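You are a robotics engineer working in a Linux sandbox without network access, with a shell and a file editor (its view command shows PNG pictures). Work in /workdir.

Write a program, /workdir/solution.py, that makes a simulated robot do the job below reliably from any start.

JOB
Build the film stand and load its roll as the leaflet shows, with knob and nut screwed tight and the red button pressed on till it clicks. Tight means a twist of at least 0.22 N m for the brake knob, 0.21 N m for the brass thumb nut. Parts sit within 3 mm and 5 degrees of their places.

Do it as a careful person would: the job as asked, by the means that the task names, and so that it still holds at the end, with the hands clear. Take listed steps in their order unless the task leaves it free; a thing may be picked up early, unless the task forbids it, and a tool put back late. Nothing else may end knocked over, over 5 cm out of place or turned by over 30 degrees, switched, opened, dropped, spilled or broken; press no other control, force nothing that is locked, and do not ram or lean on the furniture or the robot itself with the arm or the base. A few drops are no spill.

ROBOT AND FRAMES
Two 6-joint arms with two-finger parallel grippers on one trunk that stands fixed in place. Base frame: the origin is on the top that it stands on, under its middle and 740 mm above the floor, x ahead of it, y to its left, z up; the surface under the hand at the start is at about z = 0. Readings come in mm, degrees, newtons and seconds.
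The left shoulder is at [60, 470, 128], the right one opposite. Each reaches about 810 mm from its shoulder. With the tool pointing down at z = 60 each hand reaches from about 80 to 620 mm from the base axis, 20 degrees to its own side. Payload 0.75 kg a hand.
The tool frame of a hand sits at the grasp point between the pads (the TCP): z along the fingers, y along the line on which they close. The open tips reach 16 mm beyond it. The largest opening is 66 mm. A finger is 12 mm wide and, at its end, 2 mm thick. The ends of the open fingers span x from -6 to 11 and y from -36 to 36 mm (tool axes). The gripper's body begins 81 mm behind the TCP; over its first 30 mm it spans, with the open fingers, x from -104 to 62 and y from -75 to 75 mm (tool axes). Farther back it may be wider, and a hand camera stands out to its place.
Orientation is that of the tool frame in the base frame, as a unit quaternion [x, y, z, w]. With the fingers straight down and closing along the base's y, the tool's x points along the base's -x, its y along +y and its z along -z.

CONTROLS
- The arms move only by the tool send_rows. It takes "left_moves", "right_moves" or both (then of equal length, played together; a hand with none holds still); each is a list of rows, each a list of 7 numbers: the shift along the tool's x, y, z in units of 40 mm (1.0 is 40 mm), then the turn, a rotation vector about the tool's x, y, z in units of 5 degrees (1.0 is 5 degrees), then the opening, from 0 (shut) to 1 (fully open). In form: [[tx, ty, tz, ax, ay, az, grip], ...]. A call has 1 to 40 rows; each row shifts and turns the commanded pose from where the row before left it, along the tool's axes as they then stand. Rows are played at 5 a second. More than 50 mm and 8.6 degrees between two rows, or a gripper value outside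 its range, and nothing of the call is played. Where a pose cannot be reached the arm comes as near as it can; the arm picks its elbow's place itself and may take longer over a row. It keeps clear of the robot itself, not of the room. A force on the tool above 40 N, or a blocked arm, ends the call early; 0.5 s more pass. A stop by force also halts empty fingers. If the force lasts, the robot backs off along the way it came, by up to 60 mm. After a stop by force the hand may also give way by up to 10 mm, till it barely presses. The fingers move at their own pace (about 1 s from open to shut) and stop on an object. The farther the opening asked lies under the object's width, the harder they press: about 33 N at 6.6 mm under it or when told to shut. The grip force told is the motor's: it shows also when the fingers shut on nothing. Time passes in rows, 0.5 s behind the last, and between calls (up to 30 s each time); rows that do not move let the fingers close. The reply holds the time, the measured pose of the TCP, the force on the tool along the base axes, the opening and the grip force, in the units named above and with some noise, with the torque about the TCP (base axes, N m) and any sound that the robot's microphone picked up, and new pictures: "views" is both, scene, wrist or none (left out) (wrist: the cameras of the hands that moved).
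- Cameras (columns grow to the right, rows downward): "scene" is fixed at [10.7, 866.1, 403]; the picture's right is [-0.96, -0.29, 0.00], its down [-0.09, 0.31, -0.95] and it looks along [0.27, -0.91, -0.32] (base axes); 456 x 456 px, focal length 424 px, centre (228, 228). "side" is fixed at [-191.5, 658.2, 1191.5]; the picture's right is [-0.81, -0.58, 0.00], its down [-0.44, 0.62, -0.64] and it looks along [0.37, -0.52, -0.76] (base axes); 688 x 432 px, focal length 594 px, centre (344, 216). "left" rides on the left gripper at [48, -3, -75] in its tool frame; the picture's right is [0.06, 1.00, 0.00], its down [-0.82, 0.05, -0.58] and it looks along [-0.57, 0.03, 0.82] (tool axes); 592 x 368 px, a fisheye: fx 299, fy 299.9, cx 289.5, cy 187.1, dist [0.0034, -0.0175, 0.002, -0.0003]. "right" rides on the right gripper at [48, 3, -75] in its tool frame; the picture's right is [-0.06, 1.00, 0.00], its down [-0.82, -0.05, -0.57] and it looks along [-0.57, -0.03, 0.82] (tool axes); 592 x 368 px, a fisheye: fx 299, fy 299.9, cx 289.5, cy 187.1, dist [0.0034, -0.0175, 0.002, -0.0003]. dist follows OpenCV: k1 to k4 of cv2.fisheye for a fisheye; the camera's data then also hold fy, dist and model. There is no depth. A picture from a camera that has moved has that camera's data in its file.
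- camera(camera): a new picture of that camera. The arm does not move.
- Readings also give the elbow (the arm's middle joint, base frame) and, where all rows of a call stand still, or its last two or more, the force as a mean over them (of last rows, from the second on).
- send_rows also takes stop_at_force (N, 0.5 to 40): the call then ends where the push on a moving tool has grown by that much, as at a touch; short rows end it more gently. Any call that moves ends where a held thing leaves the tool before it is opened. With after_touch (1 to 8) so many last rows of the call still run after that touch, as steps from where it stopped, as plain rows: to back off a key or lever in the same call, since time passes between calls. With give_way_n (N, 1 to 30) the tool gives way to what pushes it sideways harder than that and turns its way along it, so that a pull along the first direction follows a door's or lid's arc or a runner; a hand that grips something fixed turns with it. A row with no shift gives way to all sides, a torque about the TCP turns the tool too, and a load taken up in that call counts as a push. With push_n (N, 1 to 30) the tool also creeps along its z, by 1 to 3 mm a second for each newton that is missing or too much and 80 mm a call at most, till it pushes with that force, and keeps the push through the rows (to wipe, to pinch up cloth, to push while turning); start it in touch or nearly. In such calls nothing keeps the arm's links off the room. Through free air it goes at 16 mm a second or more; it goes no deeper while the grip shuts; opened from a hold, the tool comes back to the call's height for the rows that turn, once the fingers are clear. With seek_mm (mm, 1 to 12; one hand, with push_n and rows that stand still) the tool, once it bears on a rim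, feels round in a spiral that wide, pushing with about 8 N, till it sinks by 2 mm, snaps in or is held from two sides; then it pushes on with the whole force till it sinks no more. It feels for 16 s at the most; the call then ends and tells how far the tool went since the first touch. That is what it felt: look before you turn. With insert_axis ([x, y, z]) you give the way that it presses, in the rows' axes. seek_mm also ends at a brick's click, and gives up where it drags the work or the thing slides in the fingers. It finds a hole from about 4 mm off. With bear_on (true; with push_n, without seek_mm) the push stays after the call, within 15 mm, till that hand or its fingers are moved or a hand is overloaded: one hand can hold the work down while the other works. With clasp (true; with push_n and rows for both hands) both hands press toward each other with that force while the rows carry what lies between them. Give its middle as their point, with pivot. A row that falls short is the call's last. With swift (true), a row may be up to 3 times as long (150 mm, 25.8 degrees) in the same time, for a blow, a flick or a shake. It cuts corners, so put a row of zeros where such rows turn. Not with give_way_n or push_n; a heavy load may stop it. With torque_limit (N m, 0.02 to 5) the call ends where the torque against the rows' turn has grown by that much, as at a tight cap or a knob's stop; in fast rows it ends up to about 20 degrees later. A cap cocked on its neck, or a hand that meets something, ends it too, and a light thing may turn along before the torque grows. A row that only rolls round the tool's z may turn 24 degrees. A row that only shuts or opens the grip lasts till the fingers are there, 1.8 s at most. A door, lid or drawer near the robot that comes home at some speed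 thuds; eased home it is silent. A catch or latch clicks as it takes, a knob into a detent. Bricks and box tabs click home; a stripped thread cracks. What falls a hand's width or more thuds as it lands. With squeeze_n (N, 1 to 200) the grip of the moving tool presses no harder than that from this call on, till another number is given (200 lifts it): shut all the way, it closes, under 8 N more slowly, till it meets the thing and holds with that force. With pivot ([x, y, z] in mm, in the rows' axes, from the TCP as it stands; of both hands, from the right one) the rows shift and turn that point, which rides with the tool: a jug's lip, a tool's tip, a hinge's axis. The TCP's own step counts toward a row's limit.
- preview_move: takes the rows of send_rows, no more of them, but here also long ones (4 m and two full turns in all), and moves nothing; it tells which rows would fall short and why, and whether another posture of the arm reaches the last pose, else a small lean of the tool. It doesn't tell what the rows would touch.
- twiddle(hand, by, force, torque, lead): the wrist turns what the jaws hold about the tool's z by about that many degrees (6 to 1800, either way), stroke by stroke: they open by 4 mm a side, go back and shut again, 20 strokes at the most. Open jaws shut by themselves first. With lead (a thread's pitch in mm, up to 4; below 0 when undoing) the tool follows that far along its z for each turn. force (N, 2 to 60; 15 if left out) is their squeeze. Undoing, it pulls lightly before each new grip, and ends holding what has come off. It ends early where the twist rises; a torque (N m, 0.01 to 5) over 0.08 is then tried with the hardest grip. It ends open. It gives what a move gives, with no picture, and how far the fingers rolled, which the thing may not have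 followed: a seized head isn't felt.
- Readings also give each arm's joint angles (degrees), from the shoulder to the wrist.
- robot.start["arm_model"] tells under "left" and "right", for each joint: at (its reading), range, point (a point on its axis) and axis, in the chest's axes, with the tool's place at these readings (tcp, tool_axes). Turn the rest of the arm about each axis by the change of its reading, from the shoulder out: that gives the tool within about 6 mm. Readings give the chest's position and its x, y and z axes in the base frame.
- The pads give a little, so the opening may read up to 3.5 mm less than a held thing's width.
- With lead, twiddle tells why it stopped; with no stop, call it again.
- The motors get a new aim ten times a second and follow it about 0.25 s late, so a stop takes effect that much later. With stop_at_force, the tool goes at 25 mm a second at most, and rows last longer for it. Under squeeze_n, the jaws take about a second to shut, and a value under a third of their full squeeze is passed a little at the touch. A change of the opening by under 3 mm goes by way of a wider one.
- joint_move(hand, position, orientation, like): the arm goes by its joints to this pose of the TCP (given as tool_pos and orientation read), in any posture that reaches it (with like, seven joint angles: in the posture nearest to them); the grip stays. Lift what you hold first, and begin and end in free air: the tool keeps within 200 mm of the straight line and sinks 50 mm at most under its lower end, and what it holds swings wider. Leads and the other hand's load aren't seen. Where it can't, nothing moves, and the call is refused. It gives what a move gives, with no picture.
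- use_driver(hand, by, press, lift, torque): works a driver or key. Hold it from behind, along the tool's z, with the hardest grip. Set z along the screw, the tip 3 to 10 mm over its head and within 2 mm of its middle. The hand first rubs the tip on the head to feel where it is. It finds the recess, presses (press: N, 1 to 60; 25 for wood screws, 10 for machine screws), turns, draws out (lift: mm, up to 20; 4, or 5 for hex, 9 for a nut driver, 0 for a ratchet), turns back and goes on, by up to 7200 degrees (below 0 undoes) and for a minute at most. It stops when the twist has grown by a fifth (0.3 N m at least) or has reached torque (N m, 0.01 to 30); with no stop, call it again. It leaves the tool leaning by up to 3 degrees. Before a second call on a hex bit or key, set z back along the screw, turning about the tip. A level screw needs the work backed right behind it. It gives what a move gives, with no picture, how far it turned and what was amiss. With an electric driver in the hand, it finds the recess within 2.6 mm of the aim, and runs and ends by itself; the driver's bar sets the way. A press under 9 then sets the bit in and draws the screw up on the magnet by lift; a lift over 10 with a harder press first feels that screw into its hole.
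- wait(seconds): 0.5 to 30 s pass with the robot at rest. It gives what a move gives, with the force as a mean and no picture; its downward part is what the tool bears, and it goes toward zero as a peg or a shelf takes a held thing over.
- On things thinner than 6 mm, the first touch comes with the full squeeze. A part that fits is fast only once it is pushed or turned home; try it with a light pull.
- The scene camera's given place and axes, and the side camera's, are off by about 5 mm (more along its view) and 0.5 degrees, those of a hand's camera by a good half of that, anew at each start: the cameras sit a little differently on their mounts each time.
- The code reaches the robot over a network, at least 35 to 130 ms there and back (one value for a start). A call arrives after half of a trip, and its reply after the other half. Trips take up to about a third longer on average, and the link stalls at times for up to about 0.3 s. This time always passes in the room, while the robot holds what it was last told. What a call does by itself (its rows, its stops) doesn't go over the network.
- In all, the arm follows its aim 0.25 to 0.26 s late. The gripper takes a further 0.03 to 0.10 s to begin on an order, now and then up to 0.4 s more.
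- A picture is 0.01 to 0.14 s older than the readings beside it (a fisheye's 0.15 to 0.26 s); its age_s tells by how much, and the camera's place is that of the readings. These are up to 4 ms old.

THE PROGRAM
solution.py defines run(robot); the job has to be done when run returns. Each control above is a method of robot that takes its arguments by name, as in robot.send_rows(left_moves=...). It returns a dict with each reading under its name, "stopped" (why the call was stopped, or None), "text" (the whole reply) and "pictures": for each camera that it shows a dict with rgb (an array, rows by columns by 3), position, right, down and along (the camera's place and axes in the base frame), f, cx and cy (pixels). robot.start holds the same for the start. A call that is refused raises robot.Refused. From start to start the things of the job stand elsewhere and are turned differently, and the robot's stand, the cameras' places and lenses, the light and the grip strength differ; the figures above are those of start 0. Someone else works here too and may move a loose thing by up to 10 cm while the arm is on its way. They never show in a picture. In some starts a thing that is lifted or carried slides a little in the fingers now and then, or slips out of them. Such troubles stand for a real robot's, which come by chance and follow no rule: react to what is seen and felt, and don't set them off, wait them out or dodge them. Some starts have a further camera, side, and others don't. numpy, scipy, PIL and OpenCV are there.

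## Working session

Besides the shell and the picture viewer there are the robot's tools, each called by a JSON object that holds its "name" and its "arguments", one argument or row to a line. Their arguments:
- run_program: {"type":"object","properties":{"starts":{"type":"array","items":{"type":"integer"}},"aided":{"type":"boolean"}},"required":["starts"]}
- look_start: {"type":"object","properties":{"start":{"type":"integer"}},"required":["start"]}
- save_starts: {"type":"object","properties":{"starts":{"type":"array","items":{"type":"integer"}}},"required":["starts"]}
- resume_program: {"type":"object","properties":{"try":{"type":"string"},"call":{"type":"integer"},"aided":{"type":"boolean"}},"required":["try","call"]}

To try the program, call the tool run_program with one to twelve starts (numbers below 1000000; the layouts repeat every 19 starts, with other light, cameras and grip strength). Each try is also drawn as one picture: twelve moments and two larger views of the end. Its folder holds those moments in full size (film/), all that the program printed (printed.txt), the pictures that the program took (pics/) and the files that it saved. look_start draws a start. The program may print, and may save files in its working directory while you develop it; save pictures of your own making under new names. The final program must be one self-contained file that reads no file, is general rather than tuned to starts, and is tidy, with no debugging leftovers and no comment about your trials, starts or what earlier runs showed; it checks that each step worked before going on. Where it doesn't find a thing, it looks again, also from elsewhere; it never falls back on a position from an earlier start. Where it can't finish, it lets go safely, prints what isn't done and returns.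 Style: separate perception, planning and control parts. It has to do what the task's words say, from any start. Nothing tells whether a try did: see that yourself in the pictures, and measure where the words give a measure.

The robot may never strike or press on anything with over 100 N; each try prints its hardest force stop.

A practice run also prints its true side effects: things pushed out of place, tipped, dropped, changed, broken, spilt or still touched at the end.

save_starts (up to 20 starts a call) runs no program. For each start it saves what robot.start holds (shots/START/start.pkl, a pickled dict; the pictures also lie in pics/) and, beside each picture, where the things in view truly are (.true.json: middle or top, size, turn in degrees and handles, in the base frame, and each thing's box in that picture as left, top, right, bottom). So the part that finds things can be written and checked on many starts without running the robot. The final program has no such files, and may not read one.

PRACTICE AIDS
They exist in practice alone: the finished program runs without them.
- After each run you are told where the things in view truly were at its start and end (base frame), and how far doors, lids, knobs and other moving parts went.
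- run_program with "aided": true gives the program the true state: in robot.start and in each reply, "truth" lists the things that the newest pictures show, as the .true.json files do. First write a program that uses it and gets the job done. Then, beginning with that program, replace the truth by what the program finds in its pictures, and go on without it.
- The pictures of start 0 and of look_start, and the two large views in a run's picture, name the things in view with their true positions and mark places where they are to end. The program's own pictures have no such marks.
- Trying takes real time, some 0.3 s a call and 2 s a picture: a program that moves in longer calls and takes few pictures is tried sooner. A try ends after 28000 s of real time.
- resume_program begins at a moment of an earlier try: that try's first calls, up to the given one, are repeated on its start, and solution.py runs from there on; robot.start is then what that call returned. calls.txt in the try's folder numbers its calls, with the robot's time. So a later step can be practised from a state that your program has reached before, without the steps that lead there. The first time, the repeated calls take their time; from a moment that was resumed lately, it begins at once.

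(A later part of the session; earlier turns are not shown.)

{"name": "run_program", "arguments": {
  "starts": [50,51,52,53,54,55,56,57,58,59,60,61],
  "aided": false
}}

```text
start 50: the program ran to its end; ended at 995 s after 525 calls; force stops 0; side effects: none; picture: runs/034_start50/film.png
truly, at the start (base frame, mm): brake disc middle [522.0, 327.0, 16.0], turned 120.0 degrees; lower core plug middle [478.0, 241.0, 24.0], turned 127.0 degrees; bundling film roll middle [489.0, -194.0, 52.0], turned 111.0 degrees; upper core plug middle [275.0, -149.0, 25.0], turned -20.0 degrees; collar middle [289.0, -326.0, 20.0], turned 97.0 degrees; guide roller middle [168.0, 27.0, 14.0], turned 88.0 degrees; bridge bar middle [137.0, -49.0, 5.0], turned 9.0 degrees; brake knob middle [351.0, 309.0, 23.0], turned 152.0 degrees; brass thumb nut middle [386.0, -329.0, 20.0], turned 65.0 degrees; film catch button middle [269.0, 296.0, 21.0], turned -62.0 degrees; film stand base middle [403.0, 0.0, 82.0], turned -90.0 degrees; film stand board middle [383.0, 0.0, 13.0], turned -90.0 degrees; film stand leaflet middle [647.0, 0.0, 133.0], turned -90.0 degrees
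truly, at the end (base frame, mm): brake disc middle [402.0, 40.0, 30.0], turned 30.0 degrees; lower core plug middle [403.0, 40.0, 45.0], turned 111.0 degrees; bundling film roll middle [402.0, 39.0, 82.0], turned 125.0 degrees; upper core plug middle [403.0, 40.0, 119.0], turned -5.0 degrees; collar middle [403.0, -40.0, 34.0], turned 163.0 degrees; guide roller middle [403.0, -40.0, 86.0], turned -76.0 degrees; bridge bar middle [402.0, 0.0, 137.0], turned 90.0 degrees; brake knob middle [403.0, 40.0, 153.0], turned 79.0 degrees; brass thumb nut middle [403.0, -40.0, 150.0], turned 52.0 degrees; film catch button middle [363.0, -75.0, 61.0], turned 147.0 degrees
brake knob: tightened with a twist of 0.35 N m
brass thumb nut: tightened with a twist of 0.42 N m
The film stand is built and loaded.

start 51: the program ran to its end; ended at 975 s after 549 calls; force stops 0; side effects: none; picture: runs/034_start51/film.png
truly, at the start (base frame, mm): brake disc middle [151.0, -109.0, 4.0], turned -15.0 degrees; lower core plug middle [369.0, 169.0, 24.0], turned 53.0 degrees; bundling film roll middle [201.0, -273.0, 40.0], turned -99.0 degrees; upper core plug middle [249.0, -358.0, 13.0], turned -177.0 degrees; collar middle [307.0, -207.0, 20.0], turned 108.0 degrees; guide roller middle [622.0, 386.0, 14.0], turned -6.0 degrees; bridge bar middle [255.0, 160.0, 17.0], turned -19.0 degrees; brake knob middle [218.0, 213.0, 18.0], turned -78.0 degrees; brass thumb nut middle [490.0, -188.0, 20.0], turned -1.0 degrees; film catch button middle [489.0, -81.0, 21.0], turned -16.0 degrees; film stand base middle [403.0, 0.0, 82.0], turned -90.0 degrees; film stand board middle [383.0, 0.0, 13.0], turned -90.0 degrees; film stand leaflet middle [646.0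, -13.0, 133.0], turned -90.0 degrees
truly, at the end (base frame, mm): brake disc middle [403.0, 40.0, 30.0], turned 16.0 degrees; lower core plug middle [403.0, 40.0, 45.0], turned 55.0 degrees; bundling film roll middle [404.0, 40.0, 82.0], turned 18.0 degrees; upper core plug middle [403.0, 40.0, 119.0], turned -73.0 degrees; collar middle [403.0, -40.0, 34.0], turned 121.0 degrees; guide roller middle [403.0, -40.0, 86.0], turned -173.0 degrees; bridge bar middle [403.0, -1.0, 137.0], turned -90.0 degrees; brake knob middle [403.0, 40.0, 153.0], turned -32.0 degrees; brass thumb nut middle [403.0, -40.0, 150.0], turned -23.0 degrees; film catch button middle [363.0, -75.0, 61.0], turned -11.0 degrees; folded teal t-shirt middle [270.0, 770.0, 31.0], turned -89.0 degrees; folded teal t-shirt middle [273.0, 774.0, 10.0], turned -91.0 degrees
brake knob: tightened with a twist of 0.52 N m
brass thumb nut: tightened with a twist of 0.46 N m
The film stand is built and loaded.

start 52: the program ran to its end; ended at 1099 s after 579 calls; force stops 0; side effects: none; picture: runs/034_start52/film.png
truly, at the start (base frame, mm): brake disc middle [159.0, -8.0, 4.0], turned 79.0 degrees; lower core plug middle [161.0, 205.0, 18.0], turned 14.0 degrees; bundling film roll middle [320.0, -279.0, 52.0], turned 125.0 degrees; upper core plug middle [164.0, -121.0, 13.0], turned -63.0 degrees; collar middle [285.0, -349.0, 8.0], turned 90.0 degrees; guide roller middle [302.0, -155.0, 56.0], turned 74.0 degrees; bridge bar middle [157.0, 93.0, 13.0], turned -160.0 degrees; brake knob middle [207.0, 297.0, 23.0], turned 59.0 degrees; brass thumb nut middle [418.0, -146.0, 20.0], turned -45.0 degrees; film catch button middle [447.0, 197.0, 21.0], turned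 -118.0 degrees; film stand base middle [353.0, 0.0, 82.0], turned -90.0 degrees; film stand board middle [333.0, 0.0, 13.0], turned -90.0 degrees; film stand leaflet middle [597.0, 32.0, 133.0], turned -90.0 degrees
truly, at the end (base frame, mm): brake disc middle [353.0, 40.0, 30.0], turned 135.0 degrees; lower core plug middle [353.0, 40.0, 45.0], turned -43.0 degrees; bundling film roll middle [352.0, 40.0, 82.0], turned -175.0 degrees; upper core plug middle [352.0, 40.0, 119.0], turned -45.0 degrees; collar middle [352.0, -40.0, 34.0], turned 60.0 degrees; guide roller middle [353.0, -39.0, 86.0], turned 120.0 degrees; bridge bar middle [352.0, 0.0, 137.0], turned -89.0 degrees; brake knob middle [353.0, 41.0, 153.0], turned -79.0 degrees; brass thumb nut middle [353.0, -40.0, 150.0], turned -28.0 degrees; film catch button middle [313.0, -75.0, 61.0], turned -134.0 degrees; folded teal t-shirt middle [220.0, 770.0, 31.0], turned -89.0 degrees; folded teal t-shirt middle [223.0, 774.0, 10.0], turned -91.0 degrees
brake disc: it does not show on its rod
brake knob: tightened with a twist of 0.42 N m
brass thumb nut: tightened with a twist of 0.40 N m
The film stand is built and loaded.

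start 53: the program ran to its end; ended at 969 s after 528 calls; force stops 0; side effects: none; picture: runs/034_start53/film.png
truly, at the start (base frame, mm): brake disc middle [425.0, 346.0, 11.0], turned 51.0 degrees; lower core plug middle [151.0, 121.0, 12.0], turned 142.0 degrees; bundling film roll middle [364.0, -358.0, 46.0], turned 121.0 degrees; upper core plug middle [222.0, -199.0, 25.0], turned 13.0 degrees; collar middle [187.0, -280.0, 20.0], turned -175.0 degrees; guide roller middle [429.0, 203.0, 56.0], turned -151.0 degrees; bridge bar middle [184.0, -91.0, 17.0], turned 36.0 degrees; brake knob middle [262.0, 243.0, 23.0], turned -38.0 degrees; brass thumb nut middle [448.0, -116.0, 20.0], turned 152.0 degrees; film catch button middle [186.0, -22.0, 21.0], turned -4.0 degrees; film stand base middle [353.0, 0.0, 82.0], turned -90.0 degrees; film stand board middle [333.0, 0.0, 13.0], turned -90.0 degrees; film stand leaflet middle [595.0, 12.0, 133.0], turned -89.0 degrees
truly, at the end (base frame, mm): brake disc middle [352.0, 40.0, 30.0], turned -100.0 degrees; lower core plug middle [353.0, 40.0, 45.0], turned 166.0 degrees; bundling film roll middle [352.0, 40.0, 82.0], turned -90.0 degrees; upper core plug middle [352.0, 40.0, 119.0], turned -32.0 degrees; collar middle [353.0, -40.0, 34.0], turned -170.0 degrees; guide roller middle [353.0, -39.0, 86.0], turned -151.0 degrees; bridge bar middle [352.0, 0.0, 137.0], turned 91.0 degrees; brake knob middle [353.0, 41.0, 153.0], turned 179.0 degrees; brass thumb nut middle [353.0, -39.0, 150.0], turned 151.0 degrees; film catch button middle [313.0, -75.0, 61.0], turned -18.0 degrees; folded teal t-shirt middle [220.0, 770.0, 31.0], turned -89.0 degrees; folded teal t-shirt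 middle [223.0, 774.0, 10.0], turned -91.0 degrees
brake knob: tightened with a twist of 0.42 N m
brass thumb nut: tightened with a twist of 0.53 N m
The film stand is built and loaded.

start 54: the program ran to its end; ended at 971 s after 518 calls; force stops 0; side effects: none; picture: runs/034_start54/film.png
truly, at the start (base frame, mm): brake disc middle [139.0, -53.0, 4.0], turned 105.0 degrees; lower core plug middle [138.0, 132.0, 12.0], turned -86.0 degrees; bundling film roll middle [458.0, -274.0, 52.0], turned 131.0 degrees; upper core plug middle [339.0, -302.0, 25.0], turned -178.0 degrees; collar middle [170.0, -330.0, 8.0], turned -177.0 degrees; guide roller middle [457.0, -24.0, 56.0], turned 83.0 degrees; bridge bar middle [250.0, 283.0, 17.0], turned -87.0 degrees; brake knob middle [316.0, 268.0, 23.0], turned 46.0 degrees; brass thumb nut middle [344.0, -150.0, 20.0], turned -109.0 degrees; film catch button middle [408.0, 354.0, 9.0], turned -166.0 degrees; film stand base middle [353.0, 0.0, 82.0], turned -90.0 degrees; film stand board middle [333.0, 0.0, 13.0], turned -90.0 degrees; film stand leaflet middle [593.0, 0.0, 133.0], turned -90.0 degrees
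truly, at the end (base frame, mm): brake disc middle [352.0, 40.0, 30.0], turned 87.0 degrees; lower core plug middle [353.0, 40.0, 45.0], turned -60.0 degrees; bundling film roll middle [353.0, 41.0, 82.0], turned 144.0 degrees; upper core plug middle [353.0, 40.0, 119.0], turned -105.0 degrees; collar middle [352.0, -40.0, 34.0], turned 89.0 degrees; guide roller middle [353.0, -40.0, 86.0], turned 67.0 degrees; bridge bar middle [354.0, -1.0, 137.0], turned -90.0 degrees; brake knob middle [353.0, 40.0, 153.0], turned -4.0 degrees; brass thumb nut middle [353.0, -40.0, 150.0], turned -62.0 degrees; film catch button middle [313.0, -75.0, 61.0], turned 88.0 degrees; folded teal t-shirt middle [220.0, 770.0, 31.0], turned -89.0 degrees; folded teal t-shirt middle [223.0, 774.0, 10.0], turned -91.0 degrees
brake disc: the fingers did not close on it
brake knob: tightened with a twist of 0.58 N m
brass thumb nut: tightened with a twist of 0.56 N m
The film stand is built and loaded.

start 55: the program ran to its end; ended at 1124 s after 619 calls; force stops 0; side effects: none; picture: runs/034_start55/film.png
truly, at the start (base frame, mm): brake disc middle [547.0, 254.0, 11.0], turned 9.0 degrees; lower core plug middle [410.0, 252.0, 24.0], turned 178.0 degrees; bundling film roll middle [465.0, -172.0, 52.0], turned 73.0 degrees; upper core plug middle [550.0, -268.0, 18.0], turned -66.0 degrees; collar middle [446.0, -245.0, 20.0], turned 101.0 degrees; guide roller middle [327.0, 190.0, 56.0], turned 6.0 degrees; bridge bar middle [382.0, -211.0, 17.0], turned 84.0 degrees; brake knob middle [286.0, 99.0, 23.0], turned 149.0 degrees; brass thumb nut middle [486.0, -346.0, 8.0], turned -167.0 degrees; film catch button middle [244.0, 274.0, 21.0],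 turned -152.0 degrees; film stand base middle [403.0, 0.0, 82.0], turned -90.0 degrees; film stand board middle [383.0, 0.0, 13.0], turned -90.0 degrees; film stand leaflet middle [643.0, 0.0, 133.0], turned -90.0 degrees
truly, at the end (base frame, mm): brake disc middle [402.0, 40.0, 30.0], turned 3.0 degrees; lower core plug middle [402.0, 40.0, 45.0], turned -149.0 degrees; bundling film roll middle [403.0, 40.0, 82.0], turned -33.0 degrees; upper core plug middle [403.0, 40.0, 119.0], turned -58.0 degrees; collar middle [403.0, -39.0, 34.0], turned 113.0 degrees; guide roller middle [403.0, -40.0, 86.0], turned 92.0 degrees; bridge bar middle [402.0, 0.0, 137.0], turned 90.0 degrees; brake knob middle [403.0, 41.0, 153.0], turned 62.0 degrees; brass thumb nut middle [402.0, -39.0, 150.0], turned 166.0 degrees; film catch button middle [362.0, -74.0, 61.0], turned 61.0 degrees
lower core plug: it has slipped out of the fingers
upper core plug: it has slipped out of the fingers
guide roller: it has slipped out of the fingers
brake knob: tightened with a twist of 0.35 N m
brass thumb nut: tightened with a twist of 0.52 N m
The film stand is built and loaded.

start 56: the program ran to its end; ended at 1640 s after 723 calls; force stops 0; side effects: none; picture: runs/034_start56/film.png
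truly, at the start (base frame, mm): brake disc middle [276.0, 337.0, 13.0], turned -22.0 degrees; lower core plug middle [520.0, 317.0, 24.0], turned 172.0 degrees; bundling film roll middle [430.0, -145.0, 52.0], turned 87.0 degrees; upper core plug middle [378.0, -346.0, 18.0], turned -113.0 degrees; collar middle [194.0, -73.0, 8.0], turned 164.0 degrees; guide roller middle [511.0, -155.0, 56.0], turned 41.0 degrees; bridge bar middle [260.0, 83.0, 17.0], turned 75.0 degrees; brake knob middle [372.0, 349.0, 18.0], turned -52.0 degrees; brass thumb nut middle [240.0, -176.0, 20.0], turned 175.0 degrees; film catch button middle [254.0, 180.0, 21.0], turned -110.0 degrees; film stand base middle [403.0, 0.0, 82.0], turned -90.0 degrees; film stand board middle [383.0, 0.0, 13.0], turned -90.0 degrees; film stand leaflet middle [643.0, 0.0, 133.0], turned -90.0 degrees
truly, at the end (base frame, mm): brake disc middle [403.0, 41.0, 30.0], turned -152.0 degrees; lower core plug middle [404.0, 40.0, 45.0], turned 90.0 degrees; bundling film roll middle [404.0, 40.0, 82.0], turned 102.0 degrees; upper core plug middle [403.0, 40.0, 119.0], turned 38.0 degrees; collar middle [403.0, -40.0, 34.0], turned 147.0 degrees; guide roller middle [404.0, -40.0, 86.0], turned 55.0 degrees; bridge bar middle [403.0, 1.0, 137.0], turned 89.0 degrees; brake knob middle [403.0, 40.0, 157.0], turned -170.0 degrees; brass thumb nut middle [408.0, -40.0, 156.0], turned -105.0 degrees; film catch button middle [254.0, 180.0, 21.0], turned -110.0 degrees; folded teal t-shirt middle [270.0, 770.0, 31.0], turned -89.0 degrees; folded teal t-shirt middle [273.0, 774.0, 10.0], turned -91.0 degrees
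brake knob: tightened with a twist of 0.61 N m
brass thumb nut: it has slipped out of the fingers
brass thumb nut: it does not show on its rod
brass thumb nut: it is nowhere to be seen
brass thumb nut: it is not where it seemed to be
brass thumb nut: it is not where it seemed to be
brass thumb nut: it is not where it seemed to be
brass thumb nut: it is not where it seemed to be
brass thumb nut: it is nowhere to be seen
brass thumb nut: it is nowhere to be seen
brass thumb nut: it is nowhere to be seen
Stopped: no way on was found with the brass thumb nut. Not done: brass thumb nut, red button

start 57: the program ran to its end; ended at 965 s after 525 calls; force stops 0; side effects: none; picture: runs/034_start57/film.png
truly, at the start (base frame, mm): brake disc middle [259.0, 97.0, 16.0], turned -36.0 degrees; lower core plug middle [469.0, 238.0, 24.0], turned -46.0 degrees; bundling film roll middle [513.0, -300.0, 52.0], turned 158.0 degrees; upper core plug middle [418.0, -349.0, 20.0], turned 176.0 degrees; collar middle [303.0, -213.0, 20.0], turned -107.0 degrees; guide roller middle [321.0, 328.0, 56.0], turned 98.0 degrees; bridge bar middle [156.0, -21.0, 5.0], turned -59.0 degrees; brake knob middle [445.0, 343.0, 13.0], turned -145.0 degrees; brass thumb nut middle [499.0, -150.0, 20.0], turned -167.0 degrees; film catch button middle [510.0, 322.0, 21.0], turned 16.0 degrees; film stand base middle [403.0, 0.0, 82.0], turned -90.0 degrees; film stand board middle [383.0, 0.0, 13.0], turned -90.0 degrees; film stand leaflet middle [643.0, 0.0, 133.0], turned -90.0 degrees
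truly, at the end (base frame, mm): brake disc middle [402.0, 42.0, 30.0], turned -25.0 degrees; lower core plug middle [402.0, 42.0, 45.0], turned -61.0 degrees; bundling film roll middle [402.0, 42.0, 82.0], turned 37.0 degrees; upper core plug middle [402.0, 42.0, 119.0], turned -45.0 degrees; collar middle [400.0, -38.0, 34.0], turned -92.0 degrees; guide roller middle [400.0, -38.0, 86.0], turned 99.0 degrees; bridge bar middle [401.0, 1.0, 137.0], turned -90.0 degrees; brake knob middle [402.0, 42.0, 153.0], turned 103.0 degrees; brass thumb nut middle [400.0, -38.0, 150.0], turned -162.0 degrees; film catch button middle [359.0, -72.0, 61.0], turned 138.0 degrees
brake knob: tightened with a twist of 0.59 N m
brass thumb nut: tightened with a twist of 0.39 N m
The film stand is built and loaded.

start 58: the program ran to its end; ended at 994 s after 552 calls; force stops 0; side effects: none; picture: runs/034_start58/film.png
truly, at the start (base frame, mm): brake disc middle [275.0, 283.0, 15.0], turned -166.0 degrees; lower core plug middle [162.0, 137.0, 24.0], turned -20.0 degrees; bundling film roll middle [419.0, -307.0, 52.0], turned 92.0 degrees; upper core plug middle [96.0, -73.0, 13.0], turned -151.0 degrees; collar middle [346.0, -229.0, 20.0], turned 64.0 degrees; guide roller middle [375.0, 164.0, 56.0], turned -5.0 degrees; bridge bar middle [230.0, -216.0, 17.0], turned 148.0 degrees; brake knob middle [311.0, 148.0, 23.0], turned 49.0 degrees; brass thumb nut middle [91.0, -225.0, 8.0], turned -33.0 degrees; film catch button middle [414.0, 99.0, 21.0], turned 94.0 degrees; film stand base middle [303.0, -50.0, 82.0], turned -90.0 degrees; film stand board middle [283.0, -50.0, 13.0], turned -90.0 degrees; film stand leaflet middle [543.0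, -50.0, 133.0], turned -90.0 degrees
truly, at the end (base frame, mm): brake disc middle [303.0, -10.0, 30.0], turned 49.0 degrees; lower core plug middle [303.0, -10.0, 45.0], turned -15.0 degrees; bundling film roll middle [303.0, -10.0, 82.0], turned 107.0 degrees; upper core plug middle [303.0, -10.0, 119.0], turned 178.0 degrees; collar middle [303.0, -90.0, 34.0], turned 87.0 degrees; guide roller middle [302.0, -90.0, 86.0], turned -65.0 degrees; bridge bar middle [302.0, -49.0, 137.0], turned -90.0 degrees; brake knob middle [303.0, -10.0, 153.0], turned -59.0 degrees; brass thumb nut middle [303.0, -90.0, 150.0], turned -32.0 degrees; film catch button middle [263.0, -125.0, 61.0], turned 94.0 degrees; folded teal t-shirt middle [170.0, 720.0, 31.0], turned -89.0 degrees; folded teal t-shirt middle [173.0, 724.0, 10.0], turned -91.0 degrees
upper core plug: it has slipped out of the fingers
brake knob: tightened with a twist of 0.40 N m
brass thumb nut: tightened with a twist of 0.42 N m
The film stand is built and loaded.

start 59: the program ran to its end; ended at 1043 s after 584 calls; force stops 0; side effects: none; picture: runs/034_start59/film.png
truly, at the start (base frame, mm): brake disc middle [417.0, 296.0, 11.0], turned 84.0 degrees; lower core plug middle [266.0, 169.0, 24.0], turned -131.0 degrees; bundling film roll middle [193.0, -57.0, 52.0], turned -33.0 degrees; upper core plug middle [228.0, -405.0, 20.0], turned 86.0 degrees; collar middle [255.0, -154.0, 20.0], turned 68.0 degrees; guide roller middle [386.0, -212.0, 56.0], turned -166.0 degrees; bridge bar middle [317.0, -353.0, 17.0], turned 81.0 degrees; brake knob middle [246.0, 86.0, 23.0], turned -109.0 degrees; brass thumb nut middle [139.0, 63.0, 8.0], turned 116.0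 degrees; film catch button middle [224.0, 296.0, 9.0], turned -177.0 degrees; film stand base middle [353.0, -50.0, 82.0], turned -90.0 degrees; film stand board middle [333.0, -50.0, 13.0], turned -90.0 degrees; film stand leaflet middle [593.0, -50.0, 133.0], turned -90.0 degrees
truly, at the end (base frame, mm): brake disc middle [352.0, -11.0, 30.0], turned -62.0 degrees; lower core plug middle [352.0, -11.0, 45.0], turned -133.0 degrees; bundling film roll middle [352.0, -10.0, 82.0], turned -57.0 degrees; upper core plug middle [352.0, -10.0, 119.0], turned -175.0 degrees; collar middle [352.0, -91.0, 34.0], turned 92.0 degrees; guide roller middle [352.0, -90.0, 86.0], turned -157.0 degrees; bridge bar middle [351.0, -51.0, 137.0], turned 90.0 degrees; brake knob middle [352.0, -10.0, 153.0], turned -142.0 degrees; brass thumb nut middle [352.0, -90.0, 150.0], turned 127.0 degrees; film catch button middle [313.0, -126.0, 61.0], turned 81.0 degrees; folded teal t-shirt middle [220.0, 720.0, 31.0], turned -89.0 degrees; folded teal t-shirt middle [223.0, 724.0, 10.0], turned -91.0 degrees
brake knob: tightened with a twist of 0.35 N m
brass thumb nut: tightened with a twist of 0.34 N m
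The film stand is built and loaded.

start 60: the program ran to its end; ended at 1046 s after 560 calls; force stops 0; side effects: none; picture: runs/034_start60/film.png
truly, at the start (base frame, mm): brake disc middle [238.0, 55.0, 16.0], turned 147.0 degrees; lower core plug middle [496.0, 287.0, 20.0], turned 2.0 degrees; bundling film roll middle [263.0, -308.0, 52.0], turned -74.0 degrees; upper core plug middle [366.0, -172.0, 25.0], turned 99.0 degrees; collar middle [136.0, -102.0, 8.0], turned 2.0 degrees; guide roller middle [370.0, 210.0, 56.0], turned 121.0 degrees; bridge bar middle [144.0, -40.0, 12.0], turned 18.0 degrees; brake knob middle [219.0, 264.0, 23.0], turned -71.0 degrees; brass thumb nut middle [362.0, 137.0, 20.0], turned -173.0 degrees; film catch button middle [443.0, 55.0, 21.0], turned 36.0 degrees; film stand base middle [353.0, 0.0, 82.0], turned -90.0 degrees; film stand board middle [333.0, 0.0, 13.0], turned -90.0 degrees; film stand leaflet middle [593.0, 0.0, 133.0], turned -90.0 degrees
truly, at the end (base frame, mm): brake disc middle [352.0, 40.0, 30.0], turned 168.0 degrees; lower core plug middle [352.0, 40.0, 45.0], turned -45.0 degrees; bundling film roll middle [352.0, 40.0, 82.0], turned -87.0 degrees; upper core plug middle [352.0, 40.0, 119.0], turned 164.0 degrees; collar middle [353.0, -40.0, 34.0], turned -15.0 degrees; guide roller middle [353.0, -39.0, 86.0], turned 121.0 degrees; bridge bar middle [353.0, 0.0, 137.0], turned 91.0 degrees; brake knob middle [353.0, 40.0, 153.0], turned 176.0 degrees; brass thumb nut middle [353.0, -40.0, 150.0], turned -170.0 degrees; film catch button middle [313.0, -75.0, 61.0], turned -10.0 degrees; folded teal t-shirt middle [220.0, 770.0, 31.0], turned -89.0 degrees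; folded teal t-shirt middle [223.0, 774.0, 10.0], turned -91.0 degrees
brake knob: tightened with a twist of 0.36 N m
brass thumb nut: tightened with a twist of 0.40 N m
The film stand is built and loaded.

start 61: the program ran to its end; ended at 1022 s after 560 calls; force stops 0; side effects: none; picture: runs/034_start61/film.png
truly, at the start (base frame, mm): brake disc middle [242.0, 119.0, 16.0], turned 18.0 degrees; lower core plug middle [540.0, 279.0, 21.0], turned 69.0 degrees; bundling film roll middle [519.0, -280.0, 52.0], turned -31.0 degrees; upper core plug middle [453.0, -164.0, 25.0], turned 82.0 degrees; collar middle [262.0, -277.0, 20.0], turned 142.0 degrees; guide roller middle [414.0, 130.0, 56.0], turned 124.0 degrees; bridge bar middle [417.0, 272.0, 17.0], turned -134.0 degrees; brake knob middle [358.0, 141.0, 23.0], turned -11.0 degrees; brass thumb nut middle [311.0, -241.0, 20.0], turned 171.0 degrees; film catch button middle [197.0, 34.0, 9.0], turned 91.0 degrees; film stand base middle [403.0, 0.0, 82.0], turned -90.0 degrees; film stand board middle [383.0, 0.0, 13.0], turned -90.0 degrees; film stand leaflet middle [643.0, 0.0, 133.0], turned -90.0 degrees
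truly, at the end (base frame, mm): brake disc middle [402.0, 40.0, 30.0], turned 47.0 degrees; lower core plug middle [403.0, 40.0, 45.0], turned 53.0 degrees; bundling film roll middle [403.0, 41.0, 82.0], turned 28.0 degrees; upper core plug middle [402.0, 40.0, 119.0], turned 66.0 degrees; collar middle [402.0, -39.0, 34.0], turned 102.0 degrees; guide roller middle [403.0, -39.0, 86.0], turned 138.0 degrees; bridge bar middle [403.0, 0.0, 137.0], turned 91.0 degrees; brake knob middle [403.0, 40.0, 153.0], turned -165.0 degrees; brass thumb nut middle [403.0, -40.0, 150.0], turned 142.0 degrees; film catch button middle [363.0, -75.0, 61.0], turned 94.0 degrees; folded teal t-shirt middle [270.0, 770.0, 31.0], turned -89.0 degrees; folded teal t-shirt middle [273.0, 774.0, 10.0], turned -91.0 degrees
brake knob: tightened with a twist of 0.35 N m
brass thumb nut: tightened with a twist of 0.41 N m
The film stand is built and loaded.
```

View /workdir/runs/034_start56/film.png

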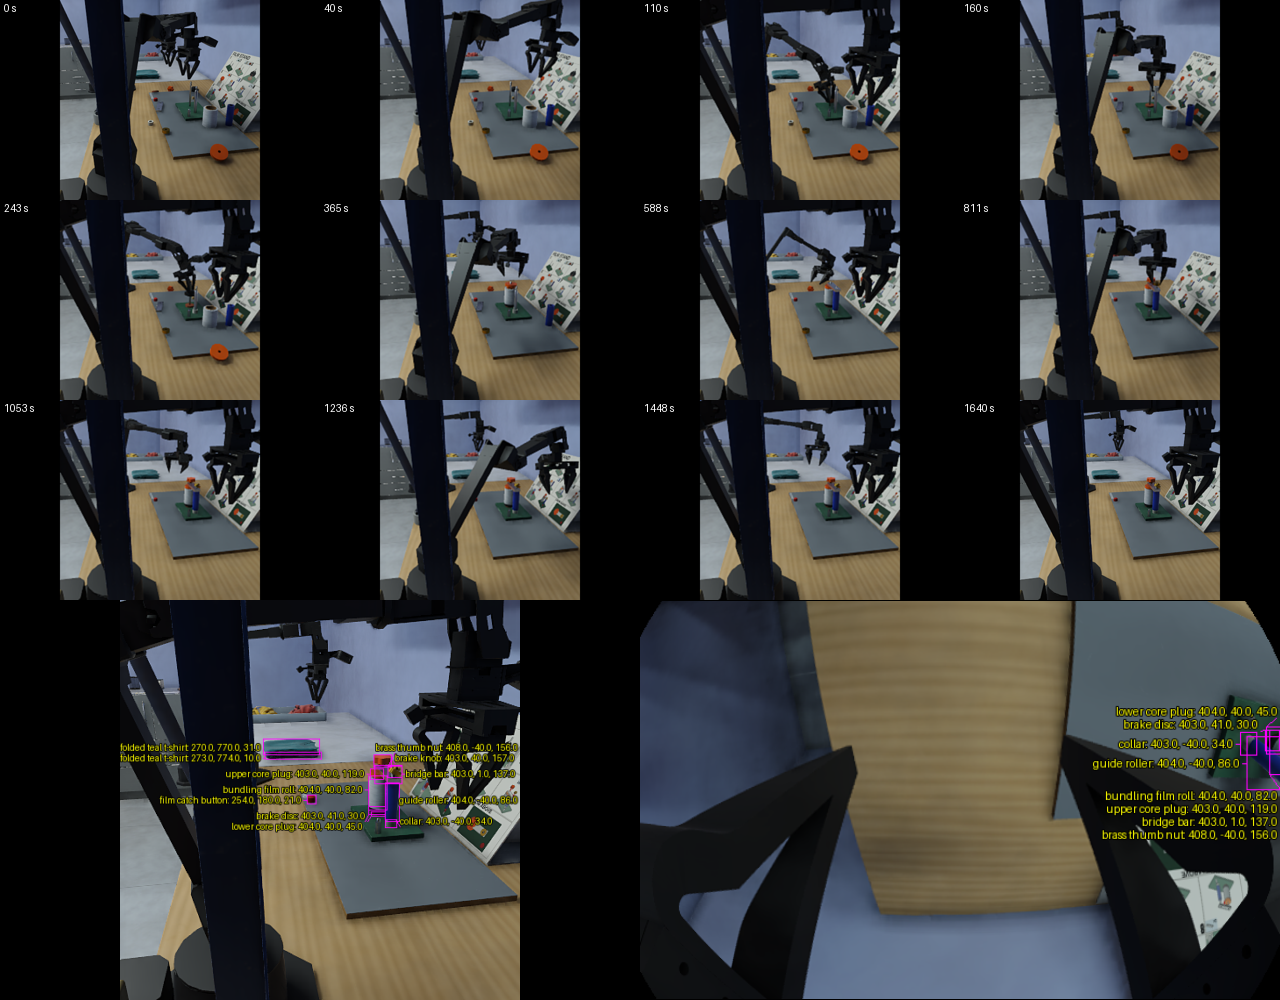

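```bash
cd /workdir && cp solution.py bak/solution_034.py && ls runs/034_start56/pics | grep png | tr '\n' ' '; echo; grep -n camera runs/034_start56/calls.txt | cut -d: -f2 | awk '{printf "%s@%s ",$1,$2}'
```

```text
000_left.png 000_right.png 000_scene.png 000_side.png 007_left.png 011_left.png 014_left.png 018_left.png 021_left.png 026_right.png 030_right.png 033_right.png 037_right.png 040_right.png 046_left.png 056_left.png 069_left.png 073_left.png 078_right.png 088_right.png 103_right.png 108_left.png 112_left.png 115_left.png 119_left.png 128_left.png 143_left.png 148_right.png 157_right.png 172_right.png 177_right.png 186_right.png 198_right.png 202_left.png 213_left.png 218_right.png 226_right.png 243_right.png 246_right.png 255_right.png 271_right.png 275_left.png 279_left.png 282_left.png 285_left.png 288_left.png 292_left.png 295_left.png 298_left.png 301_left.png 305_left.png 308_left.png 311_left.png 314_left.png 323_left.png 333_left.png 338_left.png 343_left.png 357_left.png 372_left.png 386_left.png 404_left.png 408_right.png 421_right.png 424_right.png 432_right.png 443_right.png 448_right.png 452_left.png 456_right.png 459_right.png 466_right.png 469_right.png 473_left.png 477_right.png 480_right.png 485_left.png 488_left.png 492_right.png 496_left.png 500_right.png 504_left.png 508_left.png 512_right.png 515_right.png 521_right.png 524_right.png 528_left.png 533_right.png 536_right.png 540_left.png 543_left.png 550_left.png 554_right.png 558_left.png 561_left.png 567_left.png 572_right.png 576_left.png 579_left.png 585_left.png 590_right.png 594_left.png 597_left.png 600_left.png 604_right.png 611_right.png 615_left.png 619_right.png 623_left.png 626_left.png 630_right.png 633_right.png 638_left.png 642_right.png 645_right.png 649_left.png 652_left.png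 655_left.png 659_right.png 665_right.png 670_left.png 673_left.png 676_left.png 679_left.png 682_left.png 686_right.png 690_left.png 694_right.png 697_right.png 702_left.png 706_right.png 710_left.png 713_left.png 717_right.png 721_left.png 727_left.png 730_left.png 733_left.png 737_left.png 741_right.png 745_left.png 749_right.png 752_right.png 756_left.png 760_right.png 764_left.png 768_left.png 772_right.png 776_left.png 
6@9.6 9@13.3 12@16.7 15@19.9 18@23.0 22@31.2 25@35.0 28@38.3 31@41.5 34@44.7 38@83.7 46@99.5 56@116.5 59@123.8 63@139.4 71@151.9 84@172.3 88@183.4 91@189.9 94@198.0 97@207.0 105@220.8 119@252.6 123@274.5 131@287.0 145@309.4 149@332.3 157@347.8 168@366.2 172@383.7 182@395.7 186@406.4 194@418.5 210@444.1 213@449.0 221@461.7 236@498.1 240@508.9 243@521.1 246@525.3 249@534.6 252@547.1 255@551.4 258@562.0 261@574.4 264@578.0 267@589.4 270@602.0 273@605.6 276@616.6 284@632.1 294@645.7 299@650.4 303@657.7 317@680.6 331@704.0 345@727.8 362@752.6 366@765.6 378@785.7 381@795.2 389@808.2 399@821.8 404@826.5 408@836.0 412@845.3 415@849.0 421@856.2 424@860.8 428@871.9 432@883.8 435@890.1 439@900.3 442@905.4 446@915.4 450@923.9 454@933.7 458@944.4 461@949.8 465@958.5 468@965.5 474@979.1 477@983.7 481@994.5 485@1005.8 488@1011.4 492@1041.6 495@1045.2 501@1054.1 505@1064.9 509@1095.3 512@1099.0 518@1108.3 522@1119.4 526@1151.0 529@1154.6 535@1163.7 539@1174.6 543@1190.9 546@1198.8 549@1218.2 553@1227.7 559@1236.8 563@1248.2 567@1259.0 571@1270.0 574@1276.3 578@1285.3 581@1291.5 585@1303.0 589@1313.5 592@1319.1 596@1328.0 599@1335.3 602@1340.4 606@1351.6 612@1359.8 616@1375.0 619@1383.5 622@1390.2 625@1395.2 628@1400.7 632@1410.3 636@1420.5 640@1431.4 643@1439.1 647@1449.4 651@1459.8 655@1470.0 658@1479.3 662@1489.2 666@1499.7 672@1511.3 675@1518.1 678@1523.7 681@1529.5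 685@1539.5 689@1550.0 693@1561.0 696@1569.1 700@1579.8 704@1590.5 708@1600.9 711@1610.0 715@1619.9 719@1630.2 
```

```bash
cd /workdir && cat > tmp/z4.py <<'EOF'
import glob,sys,cv2,numpy as np,os
run,lo,hi=sys.argv[1],int(sys.argv[2]),int(sys.argv[3])
fs=[f for f in sorted(glob.glob(f'runs/{run}/pics/*.png')) if lo<=int(os.path.basename(f)[:3])<=hi]
T=[]
for f in fs:
    im=cv2.resize(cv2.imread(f),(444,276),interpolation=cv2.INTER_AREA);im=(255*(im/255.)**0.8).astype(np.uint8);im=cv2.rotate(im,cv2.ROTATE_180)
    cv2.putText(im,os.path.basename(f),(5,15),0,.5,(0,255,255));T.append(im)
while len(T)%3: T.append(T[0]*0)
cv2.imwrite('tmp/z4.png',np.vstack([np.hstack(T[i:i+3]) for i in range(0,len(T),3)]))
EOF
python3 tmp/z4.py 034_start56 271 314; cp tmp/z4.png tmp/z4a.png; python3 tmp/z4.py 034_start56 323 452; cp tmp/z4.png tmp/z4b.png
```

```text
(no output)
```

View /workdir/tmp/z4a.png

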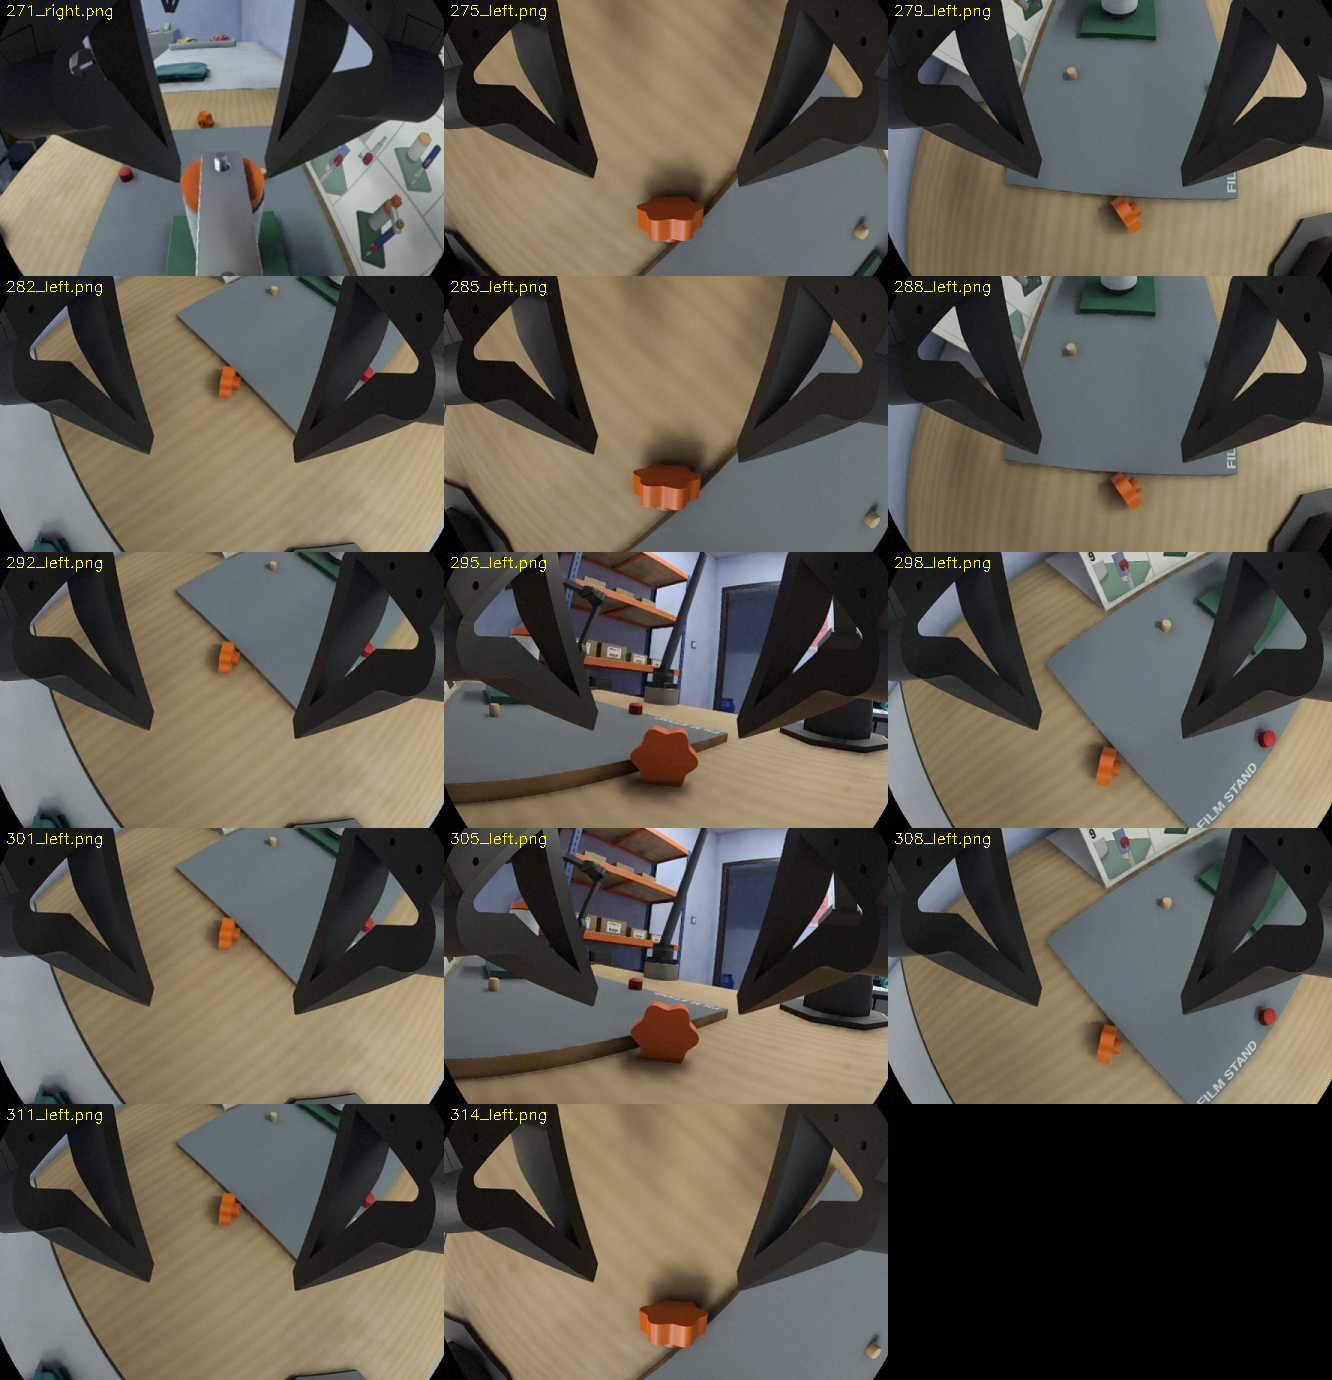

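View /workdir/tmp/z4b.png

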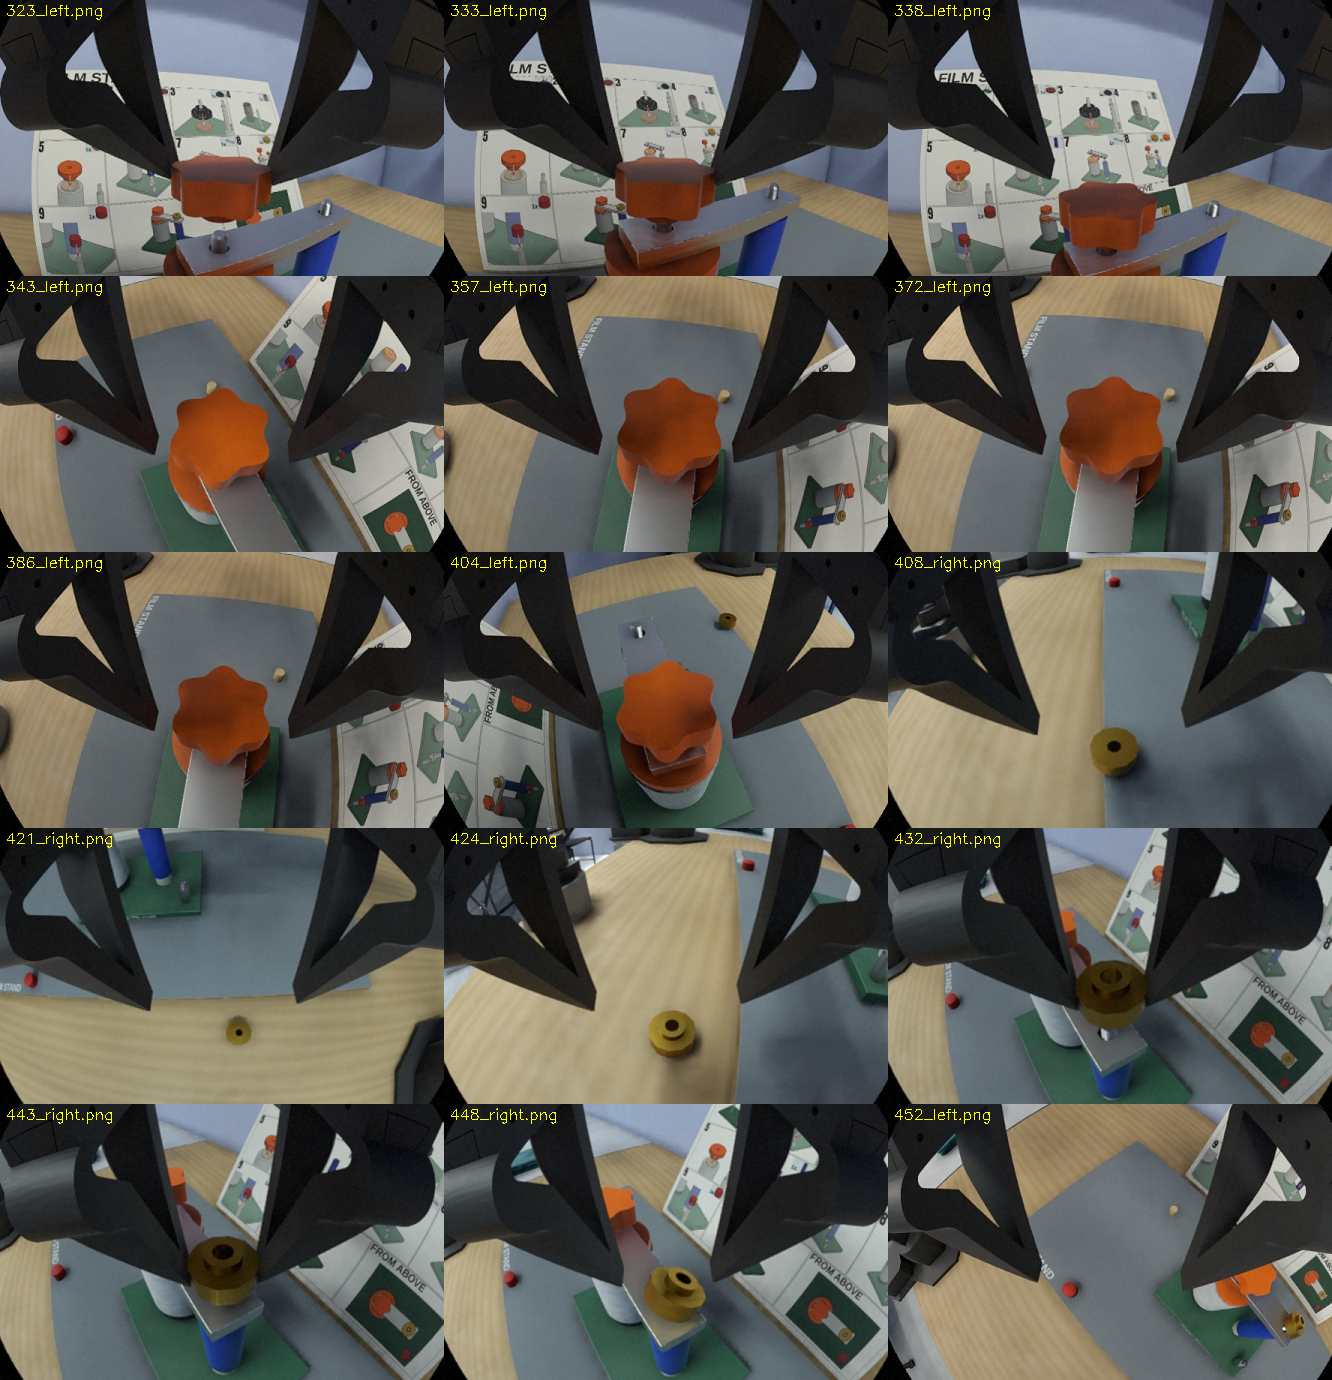

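```bash
cd /workdir && sed -n 340,364p runs/034_start56/calls.txt | tr '\n' ';' && python3 build.py dev/none.py && cat build.py && cat dev/x_slide.py | head -40 && cat tmp/sec.sh
```

```text
340 720.3 s joint_move;341 721.9 s send_rows;342 723.1 s send_rows;343 726.6 s send_rows;344 727.7 s wait;345 727.8 s camera;346 729.7 s send_rows;347 731.3 s send_rows;348 732.9 s send_rows;349 734.5 s send_rows;350 736.1 s send_rows;351 737.7 s send_rows;352 738.7 s send_rows;353 740.1 s send_rows;354 744.5 s send_rows;355 745.2 s joint_move;356 746.2 s send_rows;357 747.6 s send_rows;358 748.5 s joint_move;359 750.1 s send_rows;360 751.5 s send_rows;361 752.5 s wait;362 752.6 s camera;363 759.7 s send_rows;364 764.5 s send_rows;2414 lines
import glob,sys
s=''.join(open(f).read() for f in sorted(glob.glob('/workdir/src/*.py')))
if len(sys.argv)>1: s+='\n'+open('/workdir/dev/harness.py').read()+'\n'+'\n'.join(open(f).read() for f in sys.argv[1:])
open('/workdir/solution.py','w').write(s);compile(s,'solution.py','exec');print(len(s.splitlines()),'lines')

ROWS=[[-0.017573691516033562, -0.00768899654409978, 0.24282832890175854, 0.00654374906244678, 0.055646206867171234, 0.012403512050382806, 0.0], [0.002700307080485942, 0.009756907948050753, 0.14873767636995652, -0.0001995694279383016, -0.004658815569895338, -0.014201205134175157, 0.0], [0.0027588302392658193, 0.009877653672042186, 0.14873953703298143, -0.0004596305393209232, -0.004676422707640099, -0.013925434197445801, 0.0], [0.00281829333722996, 0.00998761223927005, 0.14874150796193603, -0.0007026848439044068, -0.0046930531063426924, -0.013669045553939056, 0.0], [0.0028785819210895625, 0.010087918535261763, 0.1487434863395997, -0.0009308528609392526, -0.004708810338423745, -0.013428770721444352, 0.0], [0.0029395976849997396, 0.010179495279911067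, 0.14874538759412417, -0.001145830307540753, -0.004723776594057792, -0.013201992061906481, 0.0], [0.0030012545510743394, 0.010263101901362148, 0.1487471414596122, -0.0013489880720158926, -0.004738017626236244, -0.012986586272482706, 0.0], [0.017858600881874055, 0.028634597205473254, 0.432078056059645, -0.05573057834768619, 0.23691929091529174, -0.02553744554241357, 0.0], [0.0031262519026810766, 0.01040851084223533, 0.14874972607813958, -0.0017121996778681828, -0.00476186698379495, -0.012583759740303947, 0.0], [-0.005261493480784196, 0.04917643733201231, 0.14858364387294182, -0.09072963756203058, -0.024164453464188194, 0.001563969850763011, 0.0], [0.0035762799208697515, 0.0092629211066253, 0.14881235057927178, -0.0017907397412880374, -0.004655572069299436, -0.10257989604154383, 0.0], [0.0035677908176765527, 0.009334918936673375, 0.14881223725673962, -0.0019044581273949418, -0.004670873582708563, -0.010429203092149925, 0.0], [0.00363390405923667, 0.009373971240418656, 0.14881170793103743, -0.0020306190953465466, -0.004678652969845374, -0.010282170075484614, 0.0], [0.0037000913754987154, 0.009408699651186226, 0.14881074514327822, -0.002150826271953013, -0.004686056886943855, -0.010138276848177231, 0.0], [0.0, 0.0, 0.0, 0.0, 0.0, 0.0, 0.0]]

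def experiment(spy):
    def rep(tag,r):
        t=spy.truth.get('lower core plug')
        say(tag,r['clock'],r['left_tool_pos'],r['left_wrist_force'],r['left_width'],t and (t['centre'],t['tilt'],t['yaw']),note(r)[:2])
    rep('down',spy.send_rows(left_moves=ROWS[0:2]+[[0]*7],views='wrist'))
    rep('up',spy.send_rows(left_moves=[[0,0,-10/40,0,0,0,0]]*2+[[0]*7],views='wrist'))
    rep('seek',spy.send_rows(left_moves=[[0]*7]*2,push_n=6,seek_mm=5,insert_axis=[0,0,1],views='wrist'))
# usage: sec.sh run 'pattern' lines
awk -v pat="$2" '$0~pat{p=1} p' runs/$1/trace.txt | sed 's/stopped: stopped in row/stop row/; s/; the commanded pose is now the measured one//; s/heard: None//; s/<run_path>.Trouble//; s/reg True //; s/  */ /g' | cut -c1-${4:-150} | head -$3
```

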